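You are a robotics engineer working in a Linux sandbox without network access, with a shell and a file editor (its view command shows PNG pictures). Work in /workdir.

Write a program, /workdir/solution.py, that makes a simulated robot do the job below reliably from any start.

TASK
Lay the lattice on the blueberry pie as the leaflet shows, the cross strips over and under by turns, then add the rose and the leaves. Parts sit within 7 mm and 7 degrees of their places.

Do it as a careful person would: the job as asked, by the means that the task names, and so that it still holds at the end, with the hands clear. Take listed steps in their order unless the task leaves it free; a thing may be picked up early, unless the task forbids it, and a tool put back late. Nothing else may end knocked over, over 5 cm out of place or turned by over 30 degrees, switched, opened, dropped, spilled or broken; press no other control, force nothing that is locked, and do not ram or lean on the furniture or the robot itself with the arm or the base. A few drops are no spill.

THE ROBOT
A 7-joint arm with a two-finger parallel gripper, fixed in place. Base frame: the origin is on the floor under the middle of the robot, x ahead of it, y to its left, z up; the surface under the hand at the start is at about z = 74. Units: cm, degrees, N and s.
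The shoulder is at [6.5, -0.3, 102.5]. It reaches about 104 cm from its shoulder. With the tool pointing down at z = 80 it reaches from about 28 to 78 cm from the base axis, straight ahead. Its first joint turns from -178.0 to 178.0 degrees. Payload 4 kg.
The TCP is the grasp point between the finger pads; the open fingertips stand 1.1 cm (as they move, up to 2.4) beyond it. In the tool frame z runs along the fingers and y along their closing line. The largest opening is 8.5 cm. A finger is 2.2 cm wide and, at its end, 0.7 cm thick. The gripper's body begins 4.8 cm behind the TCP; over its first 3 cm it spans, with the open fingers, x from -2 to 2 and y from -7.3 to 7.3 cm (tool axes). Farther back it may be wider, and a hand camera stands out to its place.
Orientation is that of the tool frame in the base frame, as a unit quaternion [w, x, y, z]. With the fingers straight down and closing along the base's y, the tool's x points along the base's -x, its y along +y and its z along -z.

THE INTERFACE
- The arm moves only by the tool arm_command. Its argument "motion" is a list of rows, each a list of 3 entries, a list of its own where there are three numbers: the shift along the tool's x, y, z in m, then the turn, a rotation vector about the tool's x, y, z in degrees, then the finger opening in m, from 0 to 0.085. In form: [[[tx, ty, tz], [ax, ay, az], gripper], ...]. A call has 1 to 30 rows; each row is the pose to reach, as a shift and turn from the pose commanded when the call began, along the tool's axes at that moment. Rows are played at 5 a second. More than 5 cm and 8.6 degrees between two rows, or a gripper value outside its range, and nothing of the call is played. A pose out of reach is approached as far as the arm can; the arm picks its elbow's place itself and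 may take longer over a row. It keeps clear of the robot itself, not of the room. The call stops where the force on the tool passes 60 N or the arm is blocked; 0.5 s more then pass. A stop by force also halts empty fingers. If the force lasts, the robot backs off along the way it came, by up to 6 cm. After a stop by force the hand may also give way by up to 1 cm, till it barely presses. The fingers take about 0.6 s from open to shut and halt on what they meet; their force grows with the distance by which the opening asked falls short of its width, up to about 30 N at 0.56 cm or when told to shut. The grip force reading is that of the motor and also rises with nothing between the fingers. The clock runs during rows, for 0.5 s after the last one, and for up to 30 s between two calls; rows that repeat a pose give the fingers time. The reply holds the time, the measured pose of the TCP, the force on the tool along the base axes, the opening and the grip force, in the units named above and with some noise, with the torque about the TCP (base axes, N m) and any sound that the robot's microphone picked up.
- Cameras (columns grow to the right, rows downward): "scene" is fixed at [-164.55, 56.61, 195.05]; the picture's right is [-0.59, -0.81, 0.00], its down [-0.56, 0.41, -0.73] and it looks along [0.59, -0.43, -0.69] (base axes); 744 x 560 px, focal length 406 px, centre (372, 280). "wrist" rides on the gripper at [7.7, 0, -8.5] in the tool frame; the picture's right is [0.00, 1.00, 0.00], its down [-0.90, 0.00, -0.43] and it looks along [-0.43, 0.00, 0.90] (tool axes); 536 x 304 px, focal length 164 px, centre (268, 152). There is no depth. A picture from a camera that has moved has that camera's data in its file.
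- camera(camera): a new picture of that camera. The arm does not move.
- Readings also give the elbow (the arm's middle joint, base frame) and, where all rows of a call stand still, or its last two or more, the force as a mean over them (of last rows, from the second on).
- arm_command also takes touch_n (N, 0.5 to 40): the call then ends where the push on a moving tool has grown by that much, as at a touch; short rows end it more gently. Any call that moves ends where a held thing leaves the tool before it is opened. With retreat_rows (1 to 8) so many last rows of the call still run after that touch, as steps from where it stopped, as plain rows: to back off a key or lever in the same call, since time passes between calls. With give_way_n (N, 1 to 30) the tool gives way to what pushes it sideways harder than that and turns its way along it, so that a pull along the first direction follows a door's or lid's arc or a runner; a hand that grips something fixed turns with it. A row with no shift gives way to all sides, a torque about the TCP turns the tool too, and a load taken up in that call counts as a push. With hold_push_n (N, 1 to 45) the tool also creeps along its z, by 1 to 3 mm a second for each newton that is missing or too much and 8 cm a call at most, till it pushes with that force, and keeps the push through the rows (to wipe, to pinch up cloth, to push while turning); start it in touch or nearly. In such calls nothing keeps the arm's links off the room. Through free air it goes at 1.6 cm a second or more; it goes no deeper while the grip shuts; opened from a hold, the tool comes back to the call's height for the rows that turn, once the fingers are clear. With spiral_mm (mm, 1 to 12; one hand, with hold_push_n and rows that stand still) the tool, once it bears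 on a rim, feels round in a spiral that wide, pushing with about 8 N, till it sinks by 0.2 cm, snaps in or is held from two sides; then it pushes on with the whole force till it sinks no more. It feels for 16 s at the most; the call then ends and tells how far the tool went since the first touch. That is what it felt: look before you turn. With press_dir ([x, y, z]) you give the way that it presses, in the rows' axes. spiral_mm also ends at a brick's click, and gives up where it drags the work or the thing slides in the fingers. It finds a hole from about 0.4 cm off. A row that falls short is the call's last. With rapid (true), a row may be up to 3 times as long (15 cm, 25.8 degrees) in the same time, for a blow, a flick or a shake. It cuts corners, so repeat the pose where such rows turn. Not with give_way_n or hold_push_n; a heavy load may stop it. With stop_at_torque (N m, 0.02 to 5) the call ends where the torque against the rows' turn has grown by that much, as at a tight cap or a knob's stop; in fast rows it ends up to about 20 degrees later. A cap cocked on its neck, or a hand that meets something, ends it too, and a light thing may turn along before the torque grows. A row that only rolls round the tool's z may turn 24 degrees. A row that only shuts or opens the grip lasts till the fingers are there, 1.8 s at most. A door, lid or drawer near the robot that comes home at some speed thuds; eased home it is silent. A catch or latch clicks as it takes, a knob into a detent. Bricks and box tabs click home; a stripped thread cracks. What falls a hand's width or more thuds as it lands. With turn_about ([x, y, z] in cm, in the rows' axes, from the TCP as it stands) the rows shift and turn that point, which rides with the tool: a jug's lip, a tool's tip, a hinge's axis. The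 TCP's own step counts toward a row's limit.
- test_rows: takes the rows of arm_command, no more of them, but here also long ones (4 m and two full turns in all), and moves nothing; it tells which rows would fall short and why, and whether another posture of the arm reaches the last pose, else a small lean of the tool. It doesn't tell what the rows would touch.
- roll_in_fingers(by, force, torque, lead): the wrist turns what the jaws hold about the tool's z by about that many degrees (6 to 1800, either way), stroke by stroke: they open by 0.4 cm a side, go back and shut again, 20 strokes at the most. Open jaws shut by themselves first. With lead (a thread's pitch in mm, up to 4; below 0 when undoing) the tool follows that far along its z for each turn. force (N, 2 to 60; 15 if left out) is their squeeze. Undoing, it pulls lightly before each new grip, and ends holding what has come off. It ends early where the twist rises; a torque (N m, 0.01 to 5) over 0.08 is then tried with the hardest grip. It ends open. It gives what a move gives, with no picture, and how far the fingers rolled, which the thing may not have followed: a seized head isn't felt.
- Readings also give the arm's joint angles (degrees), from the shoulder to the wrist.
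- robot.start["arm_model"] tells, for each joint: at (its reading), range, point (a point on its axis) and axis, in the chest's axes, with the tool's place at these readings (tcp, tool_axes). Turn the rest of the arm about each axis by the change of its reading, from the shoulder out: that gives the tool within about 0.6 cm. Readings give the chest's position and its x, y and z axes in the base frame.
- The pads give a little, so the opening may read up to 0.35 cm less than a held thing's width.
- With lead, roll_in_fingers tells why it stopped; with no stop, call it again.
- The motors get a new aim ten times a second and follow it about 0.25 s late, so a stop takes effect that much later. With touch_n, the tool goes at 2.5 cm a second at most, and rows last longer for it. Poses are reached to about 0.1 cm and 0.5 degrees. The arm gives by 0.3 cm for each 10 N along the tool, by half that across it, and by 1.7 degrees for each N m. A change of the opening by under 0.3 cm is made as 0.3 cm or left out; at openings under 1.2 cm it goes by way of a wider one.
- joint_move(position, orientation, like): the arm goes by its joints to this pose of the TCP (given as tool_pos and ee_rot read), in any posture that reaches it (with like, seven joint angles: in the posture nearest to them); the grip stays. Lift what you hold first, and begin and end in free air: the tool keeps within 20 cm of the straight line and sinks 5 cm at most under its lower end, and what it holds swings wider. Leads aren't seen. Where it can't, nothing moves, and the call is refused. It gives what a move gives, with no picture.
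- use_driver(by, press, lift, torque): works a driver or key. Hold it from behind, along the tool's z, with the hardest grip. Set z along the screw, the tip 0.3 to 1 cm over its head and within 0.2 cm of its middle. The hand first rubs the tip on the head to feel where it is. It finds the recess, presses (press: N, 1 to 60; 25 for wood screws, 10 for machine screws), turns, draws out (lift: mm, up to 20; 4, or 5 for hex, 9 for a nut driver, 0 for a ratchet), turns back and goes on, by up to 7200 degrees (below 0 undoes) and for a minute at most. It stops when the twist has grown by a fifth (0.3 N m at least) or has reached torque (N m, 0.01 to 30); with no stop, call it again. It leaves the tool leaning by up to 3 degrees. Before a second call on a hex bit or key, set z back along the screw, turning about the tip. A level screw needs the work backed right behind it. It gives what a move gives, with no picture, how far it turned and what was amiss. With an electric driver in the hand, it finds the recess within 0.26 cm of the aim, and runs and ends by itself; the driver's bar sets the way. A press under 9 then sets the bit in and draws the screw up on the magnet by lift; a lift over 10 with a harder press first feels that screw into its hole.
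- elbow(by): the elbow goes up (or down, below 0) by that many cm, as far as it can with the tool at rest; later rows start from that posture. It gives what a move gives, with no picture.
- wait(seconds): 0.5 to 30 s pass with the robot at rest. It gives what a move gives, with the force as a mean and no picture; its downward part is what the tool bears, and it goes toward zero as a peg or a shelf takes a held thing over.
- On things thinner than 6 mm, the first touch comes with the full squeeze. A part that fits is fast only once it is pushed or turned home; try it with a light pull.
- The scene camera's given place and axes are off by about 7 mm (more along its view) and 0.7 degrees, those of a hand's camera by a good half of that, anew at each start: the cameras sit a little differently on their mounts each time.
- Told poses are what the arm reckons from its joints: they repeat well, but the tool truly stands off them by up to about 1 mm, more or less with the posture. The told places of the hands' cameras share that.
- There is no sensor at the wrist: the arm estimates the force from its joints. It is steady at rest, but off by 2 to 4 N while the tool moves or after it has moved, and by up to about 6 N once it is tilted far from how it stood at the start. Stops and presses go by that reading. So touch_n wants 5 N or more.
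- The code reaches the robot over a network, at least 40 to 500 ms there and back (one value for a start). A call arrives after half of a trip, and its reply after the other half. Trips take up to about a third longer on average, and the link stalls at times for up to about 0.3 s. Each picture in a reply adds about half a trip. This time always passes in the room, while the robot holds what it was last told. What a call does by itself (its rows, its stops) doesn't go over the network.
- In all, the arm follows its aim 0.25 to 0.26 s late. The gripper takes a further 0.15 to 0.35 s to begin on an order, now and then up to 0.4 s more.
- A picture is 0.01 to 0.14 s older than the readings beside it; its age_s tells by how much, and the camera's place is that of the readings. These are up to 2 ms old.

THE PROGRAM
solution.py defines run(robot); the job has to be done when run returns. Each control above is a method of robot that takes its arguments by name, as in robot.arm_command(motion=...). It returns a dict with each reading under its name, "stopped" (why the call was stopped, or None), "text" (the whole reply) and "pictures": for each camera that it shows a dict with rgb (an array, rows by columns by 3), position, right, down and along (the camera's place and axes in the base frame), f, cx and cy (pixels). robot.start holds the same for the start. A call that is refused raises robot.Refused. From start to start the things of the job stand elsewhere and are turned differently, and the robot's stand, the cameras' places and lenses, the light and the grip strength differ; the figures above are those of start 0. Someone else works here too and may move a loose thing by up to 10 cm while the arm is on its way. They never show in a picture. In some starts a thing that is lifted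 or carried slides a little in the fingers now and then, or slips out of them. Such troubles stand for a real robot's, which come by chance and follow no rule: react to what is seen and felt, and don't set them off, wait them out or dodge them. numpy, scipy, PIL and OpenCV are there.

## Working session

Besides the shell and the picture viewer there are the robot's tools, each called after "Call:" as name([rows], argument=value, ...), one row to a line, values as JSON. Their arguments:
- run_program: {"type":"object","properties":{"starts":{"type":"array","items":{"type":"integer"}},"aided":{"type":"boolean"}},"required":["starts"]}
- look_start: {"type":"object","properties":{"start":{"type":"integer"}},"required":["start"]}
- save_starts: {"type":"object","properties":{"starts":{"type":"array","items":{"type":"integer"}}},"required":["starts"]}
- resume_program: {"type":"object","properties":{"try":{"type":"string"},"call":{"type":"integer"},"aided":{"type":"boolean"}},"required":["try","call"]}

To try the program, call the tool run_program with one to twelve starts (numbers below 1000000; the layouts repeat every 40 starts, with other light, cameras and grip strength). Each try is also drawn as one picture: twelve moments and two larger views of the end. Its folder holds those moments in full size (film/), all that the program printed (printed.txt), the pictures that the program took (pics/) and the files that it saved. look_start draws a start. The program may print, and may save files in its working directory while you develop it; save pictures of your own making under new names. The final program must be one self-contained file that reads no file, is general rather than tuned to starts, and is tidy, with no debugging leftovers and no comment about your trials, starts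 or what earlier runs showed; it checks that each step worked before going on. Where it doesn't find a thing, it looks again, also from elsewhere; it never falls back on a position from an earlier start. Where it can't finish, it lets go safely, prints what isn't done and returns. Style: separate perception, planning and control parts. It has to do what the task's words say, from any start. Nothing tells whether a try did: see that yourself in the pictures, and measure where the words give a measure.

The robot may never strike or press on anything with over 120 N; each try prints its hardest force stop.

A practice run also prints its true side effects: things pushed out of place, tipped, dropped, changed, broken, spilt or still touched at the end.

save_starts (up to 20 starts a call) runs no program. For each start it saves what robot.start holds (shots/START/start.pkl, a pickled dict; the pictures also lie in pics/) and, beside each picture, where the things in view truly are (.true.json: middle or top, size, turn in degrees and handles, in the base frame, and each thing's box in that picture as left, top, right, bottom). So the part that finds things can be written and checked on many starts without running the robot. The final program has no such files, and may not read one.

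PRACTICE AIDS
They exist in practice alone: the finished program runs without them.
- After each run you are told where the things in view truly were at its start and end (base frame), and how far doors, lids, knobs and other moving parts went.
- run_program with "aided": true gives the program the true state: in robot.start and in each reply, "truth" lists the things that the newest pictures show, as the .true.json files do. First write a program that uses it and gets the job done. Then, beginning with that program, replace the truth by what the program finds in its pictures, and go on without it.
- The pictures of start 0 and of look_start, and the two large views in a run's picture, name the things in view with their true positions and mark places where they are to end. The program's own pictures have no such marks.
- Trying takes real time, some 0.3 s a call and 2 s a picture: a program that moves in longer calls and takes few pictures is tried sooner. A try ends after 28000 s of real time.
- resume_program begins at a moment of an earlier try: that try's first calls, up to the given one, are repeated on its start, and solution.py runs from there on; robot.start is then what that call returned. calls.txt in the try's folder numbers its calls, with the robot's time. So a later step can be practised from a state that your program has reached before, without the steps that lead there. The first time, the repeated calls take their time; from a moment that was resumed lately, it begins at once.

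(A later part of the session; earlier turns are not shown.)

View /workdir/t_over.png

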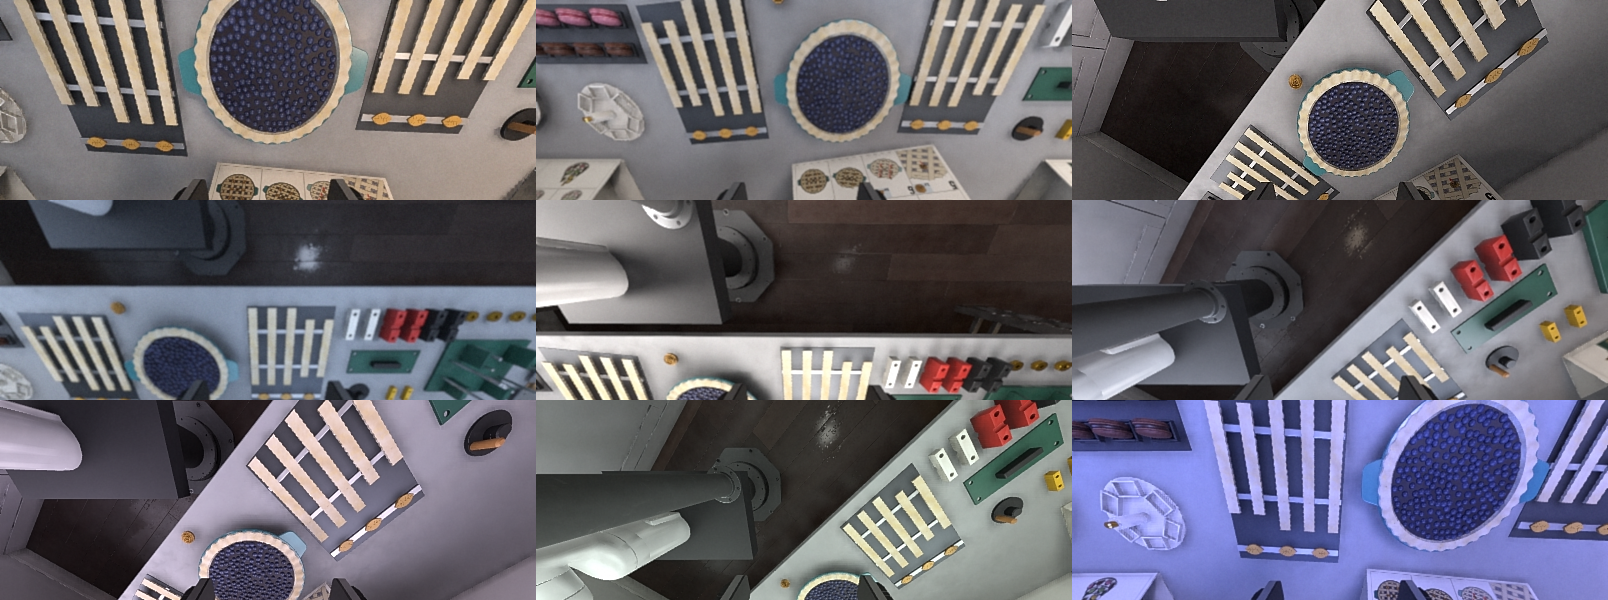

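Call:
run_program(starts=[30020,30058,9028,30023,31080,31063,31079,31026,31077,31018], aided=true)

```text
start 30020: the program ran to its end; ended at 363 s after 259 calls; force stops 0; side effects: none; picture: runs/053_start30020/film.png
truly, at the start (base frame, cm): short frozen strip middle [43.3, -33.8, 75.2], turned -4.0 degrees; long frozen strip middle [43.9, -23.9, 75.2], turned -4.0 degrees; short frozen strip middle [43.6, -28.8, 75.2], turned -4.0 degrees; short frozen strip middle [39.2, 47.4, 75.2], turned -3.0 degrees; long frozen strip middle [44.3, -18.9, 75.2], turned -4.0 degrees; long frozen strip middle [44.6, -13.9, 75.2], turned -4.0 degrees; long frozen strip middle [38.8, 37.4, 75.2], turned -3.0 degrees; short frozen strip middle [39.0, 42.4, 75.2], turned -3.0 degrees; long frozen strip middle [38.6, 32.4, 75.2], turned -3.0 degrees; long frozen strip middle [38.3, 27.4, 75.2], turned -3.0 degrees; pastry leaf middle [55.9, 44.0, 75.2], turned -93.0 degrees; pastry leaf middle [55.6, 36.6, 75.2], turned -93.0 degrees; pastry leaf middle [55.2, 29.2, 75.2], turned -93.0 degrees; pastry leaf middle [61.2, -17.6, 75.2], turned -94.0 degrees; pastry leaf middle [60.7, -25.0, 75.2], turned -94.0 degrees; pastry leaf middle [60.2, -32.4, 75.2], turned -94.0 degrees
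truly, at the end (base frame, cm): short frozen strip middle [55.3, 6.5, 79.5], turned 90.0 degrees; long frozen strip middle [46.5, 2.2, 80.0], turned 0.0 degrees; short frozen strip middle [46.5, -2.3, 79.0], turned 0.0 degrees; short frozen strip middle [37.7, 6.5, 79.5], turned 90.0 degrees; long frozen strip middle [50.9, 6.4, 79.5], turned 90.0 degrees; long frozen strip middle [46.5, 6.5, 79.0], turned 0.0 degrees; long frozen strip middle [46.5, 10.8, 80.0], turned 0.0 degrees; short frozen strip middle [46.6, 15.3, 79.0], turned 0.0 degrees; long frozen strip middle [42.1, 6.4, 79.5], turned 90.0 degrees; long frozen strip middle [46.5, 6.7, 79.5], turned 90.0 degrees; pastry leaf middle [46.5, 2.1, 80.5], turned -90.0 degrees; pastry leaf middle [53.1, 2.1, 80.5], turned 145.0 degrees; pastry leaf middle [40.0, 10.9, 80.5], turned 145.0 degrees; pastry leaf middle [39.9, 2.1, 80.5], turned 35.0 degrees; pastry leaf middle [53.2, 10.9, 80.5], turned 32.0 degrees; pastry leaf middle [46.5, 10.9, 80.5], turned 91.0 degrees
The lattice, the rose and the leaves are in place.
 | cpu 24 pics 78

start 30058: the program ran to its end; ended at 415 s after 257 calls; force stops 0; side effects: none; picture: runs/053_start30058/film.png
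truly, at the start (base frame, cm): short frozen strip middle [58.9, 5.2, 75.2], turned 46.0 degrees; long frozen strip middle [51.7, 12.1, 75.2], turned 46.0 degrees; short frozen strip middle [55.3, 8.6, 75.2], turned 46.0 degrees; short frozen strip middle [4.8, 63.1, 75.2], turned 47.0 degrees; long frozen strip middle [48.1, 15.6, 75.2], turned 46.0 degrees; long frozen strip middle [44.5, 19.0, 75.2], turned 46.0 degrees; long frozen strip middle [12.1, 56.2, 75.2], turned 47.0 degrees; short frozen strip middle [8.4, 59.6, 75.2], turned 47.0 degrees; long frozen strip middle [15.7, 52.8, 75.2], turned 47.0 degrees; long frozen strip middle [19.4, 49.4, 75.2], turned 47.0 degrees; pastry leaf middle [18.1, 73.6, 75.2], turned -43.0 degrees; pastry leaf middle [23.5, 68.5, 75.2], turned -43.0 degrees; pastry leaf middle [29.0, 63.5, 75.2], turned -43.0 degrees; pastry leaf middle [58.0, 29.3, 75.2], turned -44.0 degrees; pastry leaf middle [63.4, 24.2, 75.2], turned -44.0 degrees; pastry leaf middle [68.7, 19.1, 75.2], turned -44.0 degrees
truly, at the end (base frame, cm): short frozen strip middle [29.2, 31.4, 79.5], turned 135.0 degrees; long frozen strip middle [38.5, 34.4, 80.0], turned 45.0 degrees; short frozen strip middle [41.6, 31.3, 79.0], turned 45.0 degrees; short frozen strip middle [41.5, 43.8, 79.5], turned 135.0 degrees; long frozen strip middle [32.2, 34.4, 79.5], turned 135.0 degrees; long frozen strip middle [35.4, 37.5, 79.5], turned 135.0 degrees; long frozen strip middle [32.2, 40.6, 80.0], turned 45.0 degrees; short frozen strip middle [29.1, 43.8, 79.0], turned 45.0 degrees; long frozen strip middle [38.4, 40.7, 79.5], turned 135.0 degrees; long frozen strip middle [35.3, 37.5, 79.0], turned 45.0 degrees; pastry leaf middle [38.3, 34.4, 80.5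], turned -44.0 degrees; pastry leaf middle [32.2, 40.7, 80.5], turned -44.0 degrees; pastry leaf middle [43.2, 39.1, 80.5], turned -170.0 degrees; pastry leaf middle [27.6, 36.0, 80.5], turned 12.0 degrees; pastry leaf middle [33.7, 29.8, 80.5], turned 78.0 degrees; pastry leaf middle [36.9, 45.4, 80.5], turned 78.0 degrees
The lattice, the rose and the leaves are in place.
 | cpu 23 pics 78

start 9028: the program ran to its end; ended at 370 s after 257 calls; force stops 0; side effects: none; picture: runs/053_start9028/film.png
truly, at the start (base frame, cm): short frozen strip middle [43.0, -29.2, 75.2], turned -2.0 degrees; long frozen strip middle [43.3, -19.2, 75.2], turned -2.0 degrees; short frozen strip middle [43.2, -24.2, 75.2], turned -2.0 degrees; short frozen strip middle [41.2, 51.7, 75.2], turned 0.0 degrees; long frozen strip middle [43.5, -14.2, 75.2], turned -2.0 degrees; long frozen strip middle [43.6, -9.2, 75.2], turned -2.0 degrees; long frozen strip middle [41.2, 41.7, 75.2], turned 0.0 degrees; short frozen strip middle [41.2, 46.7, 75.2], turned 0.0 degrees; long frozen strip middle [41.2, 36.7, 75.2], turned 0.0 degrees; long frozen strip middle [41.2, 31.7, 75.2], turned 0.0 degrees; pastry leaf middle [58.0, 49.1, 75.2], turned -90.0 degrees; pastry leaf middle [58.0, 41.7, 75.2], turned -90.0 degrees; pastry leaf middle [58.0, 34.3, 75.2], turned -90.0 degrees; pastry leaf middle [60.3, -12.3, 75.2], turned -92.0 degrees; pastry leaf middle [60.1, -19.7, 75.2], turned -92.0 degrees; pastry leaf middle [59.9, -27.1, 75.2], turned -92.0 degrees
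truly, at the end (base frame, cm): short frozen strip middle [55.3, 11.5, 79.5], turned 90.0 degrees; long frozen strip middle [46.5, 7.1, 80.0], turned 0.0 degrees; short frozen strip middle [46.7, 2.6, 79.0], turned -1.0 degrees; short frozen strip middle [37.8, 11.5, 79.5], turned 90.0 degrees; long frozen strip middle [51.0, 11.4, 79.5], turned 90.0 degrees; long frozen strip middle [46.6, 11.5, 79.5], turned 90.0 degrees; long frozen strip middle [46.5, 15.9, 80.0], turned 0.0 degrees; short frozen strip middle [46.5, 20.2, 79.0], turned 0.0 degrees; long frozen strip middle [42.2, 11.5, 79.5], turned 90.0 degrees; long frozen strip middle [46.6, 11.5, 79.0], turned 0.0 degrees; pastry leaf middle [46.6, 7.1, 80.5], turned -89.0 degrees; pastry leaf middle [46.5, 15.9, 80.5], turned -89.0 degrees; pastry leaf middle [53.2, 7.0, 80.5], turned 147.0 degrees; pastry leaf middle [39.9, 15.9, 80.5], turned -32.0 degrees; pastry leaf middle [39.9, 7.0, 80.5], turned 34.0 degrees; pastry leaf middle [53.1, 15.8, 80.5], turned 34.0 degrees
The lattice, the rose and the leaves are in place.
 | cpu 24 pics 78

start 30023: the program ran to its end; ended at 369 s after 258 calls; force stops 0; side effects: none; picture: runs/053_start30023/film.png
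truly, at the start (base frame, cm): short frozen strip middle [60.4, 4.1, 75.2], turned 51.0 degrees; long frozen strip middle [52.6, 10.4, 75.2], turned 51.0 degrees; short frozen strip middle [56.5, 7.2, 75.2], turned 51.0 degrees; short frozen strip middle [2.9, 60.7, 75.2], turned 46.0 degrees; long frozen strip middle [48.7, 13.6, 75.2], turned 51.0 degrees; long frozen strip middle [44.9, 16.7, 75.2], turned 51.0 degrees; long frozen strip middle [10.1, 53.7, 75.2], turned 46.0 degrees; short frozen strip middle [6.5, 57.2, 75.2], turned 46.0 degrees; long frozen strip middle [13.6, 50.2, 75.2], turned 46.0 degrees; long frozen strip middle [17.2, 46.7, 75.2], turned 46.0 degrees; pastry leaf middle [16.6, 70.9, 75.2], turned -44.0 degrees; pastry leaf middle [21.8, 65.7, 75.2], turned -44.0 degrees; pastry leaf middle [27.1, 60.6, 75.2], turned -44.0 degrees; pastry leaf middle [57.5, 28.1, 75.2], turned -39.0 degrees; pastry leaf middle [63.2, 23.4, 75.2], turned -39.0 degrees; pastry leaf middle [69.0, 18.7, 75.2], turned -39.0 degrees
truly, at the end (base frame, cm): short frozen strip middle [29.1, 31.3, 79.5], turned 135.0 degrees; long frozen strip middle [38.5, 34.3, 80.0], turned 45.0 degrees; short frozen strip middle [41.7, 31.3, 79.0], turned 45.0 degrees; short frozen strip middle [41.6, 43.7, 79.5], turned 135.0 degrees; long frozen strip middle [32.2, 34.5, 79.5], turned 135.0 degrees; long frozen strip middle [35.4, 37.4, 79.5], turned 135.0 degrees; long frozen strip middle [32.2, 40.6, 80.0], turned 45.0 degrees; short frozen strip middle [29.1, 43.8, 79.0], turned 45.0 degrees; long frozen strip middle [38.5, 40.6, 79.5], turned 135.0 degrees; long frozen strip middle [35.4, 37.4, 79.0], turned 45.0 degrees; pastry leaf middle [38.5, 34.5, 80.5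], turned -47.0 degrees; pastry leaf middle [32.3, 40.7, 80.5], turned -47.0 degrees; pastry leaf middle [36.9, 45.3, 80.5], turned -102.0 degrees; pastry leaf middle [27.7, 35.9, 80.5], turned 12.0 degrees; pastry leaf middle [33.8, 29.8, 80.5], turned 78.0 degrees; pastry leaf middle [43.2, 39.1, 80.5], turned 12.0 degrees
The lattice, the rose and the leaves are in place.
 | cpu 23 pics 78

start 31080: the program ran to its end; ended at 387 s after 257 calls; force stops 0; side effects: none; picture: runs/053_start31080/film.png
truly, at the start (base frame, cm): short frozen strip middle [58.1, 16.9, 75.2], turned 41.0 degrees; long frozen strip middle [51.6, 24.4, 75.2], turned 41.0 degrees; short frozen strip middle [54.9, 20.7, 75.2], turned 41.0 degrees; short frozen strip middle [-0.9, 71.9, 75.2], turned 45.0 degrees; long frozen strip middle [48.3, 28.2, 75.2], turned 41.0 degrees; long frozen strip middle [45.0, 31.9, 75.2], turned 41.0 degrees; long frozen strip middle [6.2, 64.8, 75.2], turned 45.0 degrees; short frozen strip middle [2.6, 68.4, 75.2], turned 45.0 degrees; long frozen strip middle [9.7, 61.3, 75.2], turned 45.0 degrees; long frozen strip middle [13.3, 57.8, 75.2], turned 45.0 degrees; pastry leaf middle [12.7, 82.0, 75.2], turned -45.0 degrees; pastry leaf middle [18.0, 76.8, 75.2], turned -45.0 degrees; pastry leaf middle [23.3, 71.6, 75.2], turned -45.0 degrees; pastry leaf middle [59.3, 41.1, 75.2], turned -49.0 degrees; pastry leaf middle [64.2, 35.5, 75.2], turned -49.0 degrees; pastry leaf middle [69.1, 29.9, 75.2], turned -49.0 degrees
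truly, at the end (base frame, cm): short frozen strip middle [38.1, 54.4, 79.5], turned 135.0 degrees; long frozen strip middle [34.9, 45.0, 80.0], turned 45.0 degrees; short frozen strip middle [38.1, 41.8, 79.0], turned 45.0 degrees; short frozen strip middle [25.6, 41.8, 79.5], turned 135.0 degrees; long frozen strip middle [34.9, 51.1, 79.5], turned 135.0 degrees; long frozen strip middle [31.8, 48.1, 79.0], turned 45.0 degrees; long frozen strip middle [28.7, 51.3, 80.0], turned 45.0 degrees; short frozen strip middle [25.7, 54.4, 79.0], turned 46.0 degrees; long frozen strip middle [28.7, 45.0, 79.5], turned 135.0 degrees; long frozen strip middle [31.8, 48.1, 79.5], turned 135.0 degrees; pastry leaf middle [35.1, 45.1, 80.5], turned -48.0 degrees; pastry leaf middle [28.7, 51.3, 80.5], turned -47.0 degrees; pastry leaf middle [39.7, 49.6, 80.5], turned -170.0 degrees; pastry leaf middle [24.0, 46.5, 80.5], turned 12.0 degrees; pastry leaf middle [30.3, 40.3, 80.5], turned 79.0 degrees; pastry leaf middle [33.4, 55.8, 80.5], turned 78.0 degrees
The lattice, the rose and the leaves are in place.
 | cpu 24 pics 78

start 31063: the program ran to its end; ended at 348 s after 258 calls; force stops 0; side effects: none; picture: runs/053_start31063/film.png
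truly, at the start (base frame, cm): short frozen strip middle [60.4, 4.1, 75.2], turned 51.0 degrees; long frozen strip middle [52.6, 10.4, 75.2], turned 51.0 degrees; short frozen strip middle [56.5, 7.2, 75.2], turned 51.0 degrees; short frozen strip middle [2.9, 60.7, 75.2], turned 46.0 degrees; long frozen strip middle [48.7, 13.6, 75.2], turned 51.0 degrees; long frozen strip middle [44.9, 16.7, 75.2], turned 51.0 degrees; long frozen strip middle [10.1, 53.7, 75.2], turned 46.0 degrees; short frozen strip middle [6.5, 57.2, 75.2], turned 46.0 degrees; long frozen strip middle [13.6, 50.2, 75.2], turned 46.0 degrees; long frozen strip middle [17.2, 46.7, 75.2], turned 46.0 degrees; pastry leaf middle [16.6, 70.9, 75.2], turned -44.0 degrees; pastry leaf middle [21.8, 65.7, 75.2], turned -44.0 degrees; pastry leaf middle [27.1, 60.6, 75.2], turned -44.0 degrees; pastry leaf middle [57.5, 28.1, 75.2], turned -39.0 degrees; pastry leaf middle [63.2, 23.4, 75.2], turned -39.0 degrees; pastry leaf middle [69.0, 18.7, 75.2], turned -39.0 degrees
truly, at the end (base frame, cm): short frozen strip middle [29.2, 31.2, 79.5], turned 135.0 degrees; long frozen strip middle [38.4, 34.3, 80.0], turned 45.0 degrees; short frozen strip middle [41.7, 31.4, 79.0], turned 45.0 degrees; short frozen strip middle [41.6, 43.8, 79.5], turned 135.0 degrees; long frozen strip middle [32.2, 34.4, 79.5], turned 135.0 degrees; long frozen strip middle [35.4, 37.5, 79.5], turned 135.0 degrees; long frozen strip middle [32.2, 40.6, 80.0], turned 45.0 degrees; short frozen strip middle [29.2, 43.8, 79.0], turned 44.0 degrees; long frozen strip middle [38.4, 40.6, 79.5], turned 135.0 degrees; long frozen strip middle [35.4, 37.6, 79.0], turned 45.0 degrees; pastry leaf middle [38.5, 34.5, 80.5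], turned -44.0 degrees; pastry leaf middle [32.2, 40.8, 80.5], turned -47.0 degrees; pastry leaf middle [36.8, 45.4, 80.5], turned -100.0 degrees; pastry leaf middle [27.6, 35.9, 80.5], turned 11.0 degrees; pastry leaf middle [33.8, 29.8, 80.5], turned 79.0 degrees; pastry leaf middle [43.1, 39.0, 80.5], turned 12.0 degrees
The lattice, the rose and the leaves are in place.
 | cpu 24 pics 78

start 31079: the program ran to its end; ended at 645 s after 379 calls; force stops 0; side effects: none; picture: runs/053_start31079/film.png
truly, at the start (base frame, cm): short frozen strip middle [43.5, -29.0, 75.2], turned -3.0 degrees; long frozen strip middle [44.1, -19.0, 75.2], turned -3.0 degrees; short frozen strip middle [43.8, -24.0, 75.2], turned -3.0 degrees; short frozen strip middle [41.0, 51.7, 75.2], turned -3.0 degrees; long frozen strip middle [44.4, -14.0, 75.2], turned -3.0 degrees; long frozen strip middle [44.7, -9.0, 75.2], turned -3.0 degrees; long frozen strip middle [40.5, 41.7, 75.2], turned -3.0 degrees; short frozen strip middle [40.8, 46.7, 75.2], turned -3.0 degrees; long frozen strip middle [40.3, 36.7, 75.2], turned -3.0 degrees; long frozen strip middle [40.0, 31.7, 75.2], turned -3.0 degrees; pastry leaf middle [57.7, 48.3, 75.2], turned -93.0 degrees; pastry leaf middle [57.3, 40.9, 75.2], turned -93.0 degrees; pastry leaf middle [56.9, 33.5, 75.2], turned -93.0 degrees; pastry leaf middle [61.3, -12.6, 75.2], turned -93.0 degrees; pastry leaf middle [60.8, -20.0, 75.2], turned -93.0 degrees; pastry leaf middle [60.4, -27.4, 75.2], turned -93.0 degrees
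truly, at the end (base frame, cm): short frozen strip middle [37.8, 11.5, 79.5], turned 90.0 degrees; long frozen strip middle [46.5, 7.1, 80.0], turned 1.0 degrees; short frozen strip middle [46.6, 2.6, 79.0], turned 0.0 degrees; short frozen strip middle [55.3, 11.6, 79.5], turned 90.0 degrees; long frozen strip middle [50.9, 11.5, 79.5], turned 90.0 degrees; long frozen strip middle [46.6, 11.4, 79.0], turned 0.0 degrees; long frozen strip middle [46.5, 15.9, 80.0], turned 0.0 degrees; short frozen strip middle [46.6, 20.3, 79.0], turned 0.0 degrees; long frozen strip middle [42.1, 11.6, 79.5], turned 90.0 degrees; long frozen strip middle [46.5, 11.5, 79.5], turned 90.0 degrees; pastry leaf middle [46.6, 7.1, 80.5], turned -88.0 degrees; pastry leaf middle [46.5, 16.0, 80.5], turned -91.0 degrees; pastry leaf middle [53.2, 7.1, 80.5], turned 145.0 degrees; pastry leaf middle [39.9, 15.9, 80.5], turned -32.0 degrees; pastry leaf middle [40.0, 7.2, 80.5], turned 33.0 degrees; pastry leaf middle [53.0, 15.9, 80.5], turned 34.0 degrees
The lattice, the rose and the leaves are in place.
search@35 exam@36 exam@39 exam@42 exam@45 exam@49 exam@52 exam@55 exam@58 exam@62 exam@65 exam@68 exam@71 exam@75 exam@78 exam@81 exam@85 exam@88 exam@91 exam@94 | cpu 69 pics 139

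start 31026: the program ran to its end; ended at 488 s after 269 calls; force stops 0; side effects: none; picture: runs/053_start31026/film.png
truly, at the start (base frame, cm): short frozen strip middle [68.1, 5.3, 75.2], turned 44.0 degrees; long frozen strip middle [61.1, 12.5, 75.2], turned 44.0 degrees; short frozen strip middle [64.6, 8.9, 75.2], turned 44.0 degrees; short frozen strip middle [9.4, 62.5, 75.2], turned 44.0 degrees; long frozen strip middle [57.7, 16.1, 75.2], turned 44.0 degrees; long frozen strip middle [54.2, 19.7, 75.2], turned 44.0 degrees; long frozen strip middle [16.3, 55.2, 75.2], turned 44.0 degrees; short frozen strip middle [12.9, 58.8, 75.2], turned 44.0 degrees; long frozen strip middle [19.8, 51.6, 75.2], turned 44.0 degrees; long frozen strip middle [23.3, 48.0, 75.2], turned 44.0 degrees; pastry leaf middle [23.4, 72.2, 75.2], turned -46.0 degrees; pastry leaf middle [28.5, 66.8, 75.2], turned -46.0 degrees; pastry leaf middle [33.6, 61.5, 75.2], turned -46.0 degrees; pastry leaf middle [68.1, 29.5, 75.2], turned -46.0 degrees; pastry leaf middle [73.2, 24.1, 75.2], turned -46.0 degrees; pastry leaf middle [78.3, 18.8, 75.2], turned -46.0 degrees
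truly, at the end (base frame, cm): short frozen strip middle [36.2, 31.4, 79.5], turned 135.0 degrees; long frozen strip middle [45.6, 34.4, 80.0], turned 45.0 degrees; short frozen strip middle [48.7, 31.3, 79.0], turned 45.0 degrees; short frozen strip middle [48.5, 43.7, 79.5], turned 135.0 degrees; long frozen strip middle [45.5, 40.7, 79.5], turned 135.0 degrees; long frozen strip middle [42.5, 37.5, 79.0], turned 45.0 degrees; long frozen strip middle [39.4, 40.7, 80.0], turned 45.0 degrees; short frozen strip middle [36.2, 43.8, 79.0], turned 45.0 degrees; long frozen strip middle [39.3, 34.4, 79.5], turned 135.0 degrees; long frozen strip middle [42.4, 37.5, 79.5], turned 135.0 degrees; pastry leaf middle [45.5, 34.4, 80.5], turned 134.0 degrees; pastry leaf middle [50.2, 39.0, 80.5], turned -167.0 degrees; pastry leaf middle [41.0, 29.8, 80.5], turned -102.0 degrees; pastry leaf middle [44.0, 45.3, 80.5], turned 80.0 degrees; pastry leaf middle [39.3, 40.6, 80.5], turned 135.0 degrees; pastry leaf middle [34.7, 36.0, 80.5], turned 11.0 degrees
The lattice, the rose and the leaves are in place.
search@35 exam@36 search@74 exam@75 | cpu 31 pics 83

start 31077: the program ran to its end; ended at 395 s after 260 calls; force stops 0; side effects: none; picture: runs/053_start31077/film.png
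truly, at the start (base frame, cm): short frozen strip middle [39.1, -40.1, 75.2], turned -3.0 degrees; long frozen strip middle [39.6, -30.1, 75.2], turned -3.0 degrees; short frozen strip middle [39.3, -35.1, 75.2], turned -3.0 degrees; short frozen strip middle [44.3, 41.1, 75.2], turned -2.0 degrees; long frozen strip middle [39.8, -25.1, 75.2], turned -3.0 degrees; long frozen strip middle [40.1, -20.1, 75.2], turned -3.0 degrees; long frozen strip middle [44.0, 31.1, 75.2], turned -2.0 degrees; short frozen strip middle [44.2, 36.1, 75.2], turned -2.0 degrees; long frozen strip middle [43.9, 26.1, 75.2], turned -2.0 degrees; long frozen strip middle [43.7, 21.1, 75.2], turned -2.0 degrees; pastry leaf middle [61.0, 38.0, 75.2], turned -92.0 degrees; pastry leaf middle [60.8, 30.6, 75.2], turned -92.0 degrees; pastry leaf middle [60.6, 23.2, 75.2], turned -92.0 degrees; pastry leaf middle [56.7, -23.6, 75.2], turned -93.0 degrees; pastry leaf middle [56.3, -31.0, 75.2], turned -93.0 degrees; pastry leaf middle [56.0, -38.4, 75.2], turned -93.0 degrees
truly, at the end (base frame, cm): short frozen strip middle [37.8, 1.6, 79.5], turned 90.0 degrees; long frozen strip middle [46.5, -2.9, 80.0], turned 0.0 degrees; short frozen strip middle [46.6, -7.3, 79.0], turned 0.0 degrees; short frozen strip middle [55.3, 1.6, 79.5], turned 90.0 degrees; long frozen strip middle [42.1, 1.5, 79.5], turned 90.0 degrees; long frozen strip middle [46.5, 1.5, 79.5], turned 90.0 degrees; long frozen strip middle [46.5, 5.8, 80.0], turned 0.0 degrees; short frozen strip middle [46.6, 10.3, 79.0], turned 0.0 degrees; long frozen strip middle [50.9, 1.5, 79.5], turned 90.0 degrees; long frozen strip middle [46.6, 1.5, 79.0], turned 0.0 degrees; pastry leaf middle [46.5, -2.9, 80.5],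 turned 89.0 degrees; pastry leaf middle [53.1, -3.0, 80.5], turned 146.0 degrees; pastry leaf middle [53.2, 5.9, 80.5], turned -147.0 degrees; pastry leaf middle [40.0, 5.9, 80.5], turned -33.0 degrees; pastry leaf middle [40.1, -3.0, 80.5], turned 34.0 degrees; pastry leaf middle [46.6, 6.0, 80.5], turned 90.0 degrees
The lattice, the rose and the leaves are in place.
 | cpu 24 pics 78

start 31018: the program ran to its end; ended at 358 s after 258 calls; force stops 0; side effects: none; picture: runs/053_start31018/film.png
truly, at the start (base frame, cm): short frozen strip middle [58.9, 5.2, 75.2], turned 46.0 degrees; long frozen strip middle [51.7, 12.1, 75.2], turned 46.0 degrees; short frozen strip middle [55.3, 8.6, 75.2], turned 46.0 degrees; short frozen strip middle [4.8, 63.1, 75.2], turned 47.0 degrees; long frozen strip middle [48.1, 15.6, 75.2], turned 46.0 degrees; long frozen strip middle [44.5, 19.0, 75.2], turned 46.0 degrees; long frozen strip middle [12.1, 56.2, 75.2], turned 47.0 degrees; short frozen strip middle [8.4, 59.6, 75.2], turned 47.0 degrees; long frozen strip middle [15.7, 52.8, 75.2], turned 47.0 degrees; long frozen strip middle [19.4, 49.4, 75.2], turned 47.0 degrees; pastry leaf middle [18.1, 73.6, 75.2], turned -43.0 degrees; pastry leaf middle [23.5, 68.5, 75.2], turned -43.0 degrees; pastry leaf middle [29.0, 63.5, 75.2], turned -43.0 degrees; pastry leaf middle [58.0, 29.3, 75.2], turned -44.0 degrees; pastry leaf middle [63.4, 24.2, 75.2], turned -44.0 degrees; pastry leaf middle [68.7, 19.1, 75.2], turned -44.0 degrees
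truly, at the end (base frame, cm): short frozen strip middle [29.2, 31.3, 79.5], turned 135.0 degrees; long frozen strip middle [38.5, 34.5, 80.0], turned 45.0 degrees; short frozen strip middle [41.6, 31.4, 79.0], turned 45.0 degrees; short frozen strip middle [41.5, 43.8, 79.5], turned 135.0 degrees; long frozen strip middle [32.2, 34.5, 79.5], turned 135.0 degrees; long frozen strip middle [35.3, 37.6, 79.5], turned 135.0 degrees; long frozen strip middle [32.2, 40.6, 80.0], turned 45.0 degrees; short frozen strip middle [29.1, 43.8, 79.0], turned 45.0 degrees; long frozen strip middle [38.4, 40.7, 79.5], turned 135.0 degrees; long frozen strip middle [35.3, 37.5, 79.0], turned 45.0 degrees; pastry leaf middle [38.5, 34.4, 80.5], turned -47.0 degrees; pastry leaf middle [32.3, 40.6, 80.5], turned -44.0 degrees; pastry leaf middle [43.1, 39.1, 80.5], turned -168.0 degrees; pastry leaf middle [27.6, 36.0, 80.5], turned 12.0 degrees; pastry leaf middle [33.8, 29.9, 80.5], turned 80.0 degrees; pastry leaf middle [36.9, 45.5, 80.5], turned 78.0 degrees
The lattice, the rose and the leaves are in place.
 | cpu 24 pics 78
```

```bash
cd /workdir && cat mk.sh && wc -l src/*.py job.py solution.py && grep -n "glare" src/*.py
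```

```text
# usage: sh mk.sh [fault-file]   (practice build)
cat src/a_head.py src/b_perc.py src/c_plan.py src/d_ctl.py > perc.py
cat perc.py src/e_job.py > job.py
python3 - "$1" <<'P'
import sys
h=open('src/z_dev.py').read().replace('#FAULTS',open(sys.argv[1]).read() if sys.argv[1] else '')
open('solution.py','w').write(open('job.py').read()+h)
P
python3 -c "import solution"
   206 src/a_head.py
   421 src/b_perc.py
   270 src/c_plan.py
   103 src/d_ctl.py
    47 src/e_base.py
   330 src/e_job.py
    46 src/f_base.py
     3 src/f_gain.py
     8 src/f_leaflet.py
    50 src/f_now.py
    13 src/f_stock.py
    98 src/z_dev.py
  1330 job.py
  1428 solution.py
  4353 total
src/b_perc.py:27:        glare = np.clip((red - max(cv2.medianBlur(red, 5).max(), 225) + 14) / 8, 0, 1)
src/b_perc.py:28:        self.channels = {"glaze": r - 1.25 * b, "teal": (g + b) / 2 - r, "light": (r + g + b) / 3, "glare": glare}
src/b_perc.py:29:        b = b - glare * np.maximum(b - 0.8 * r, 0)  # overexposed dough is white; give it back its tint
```

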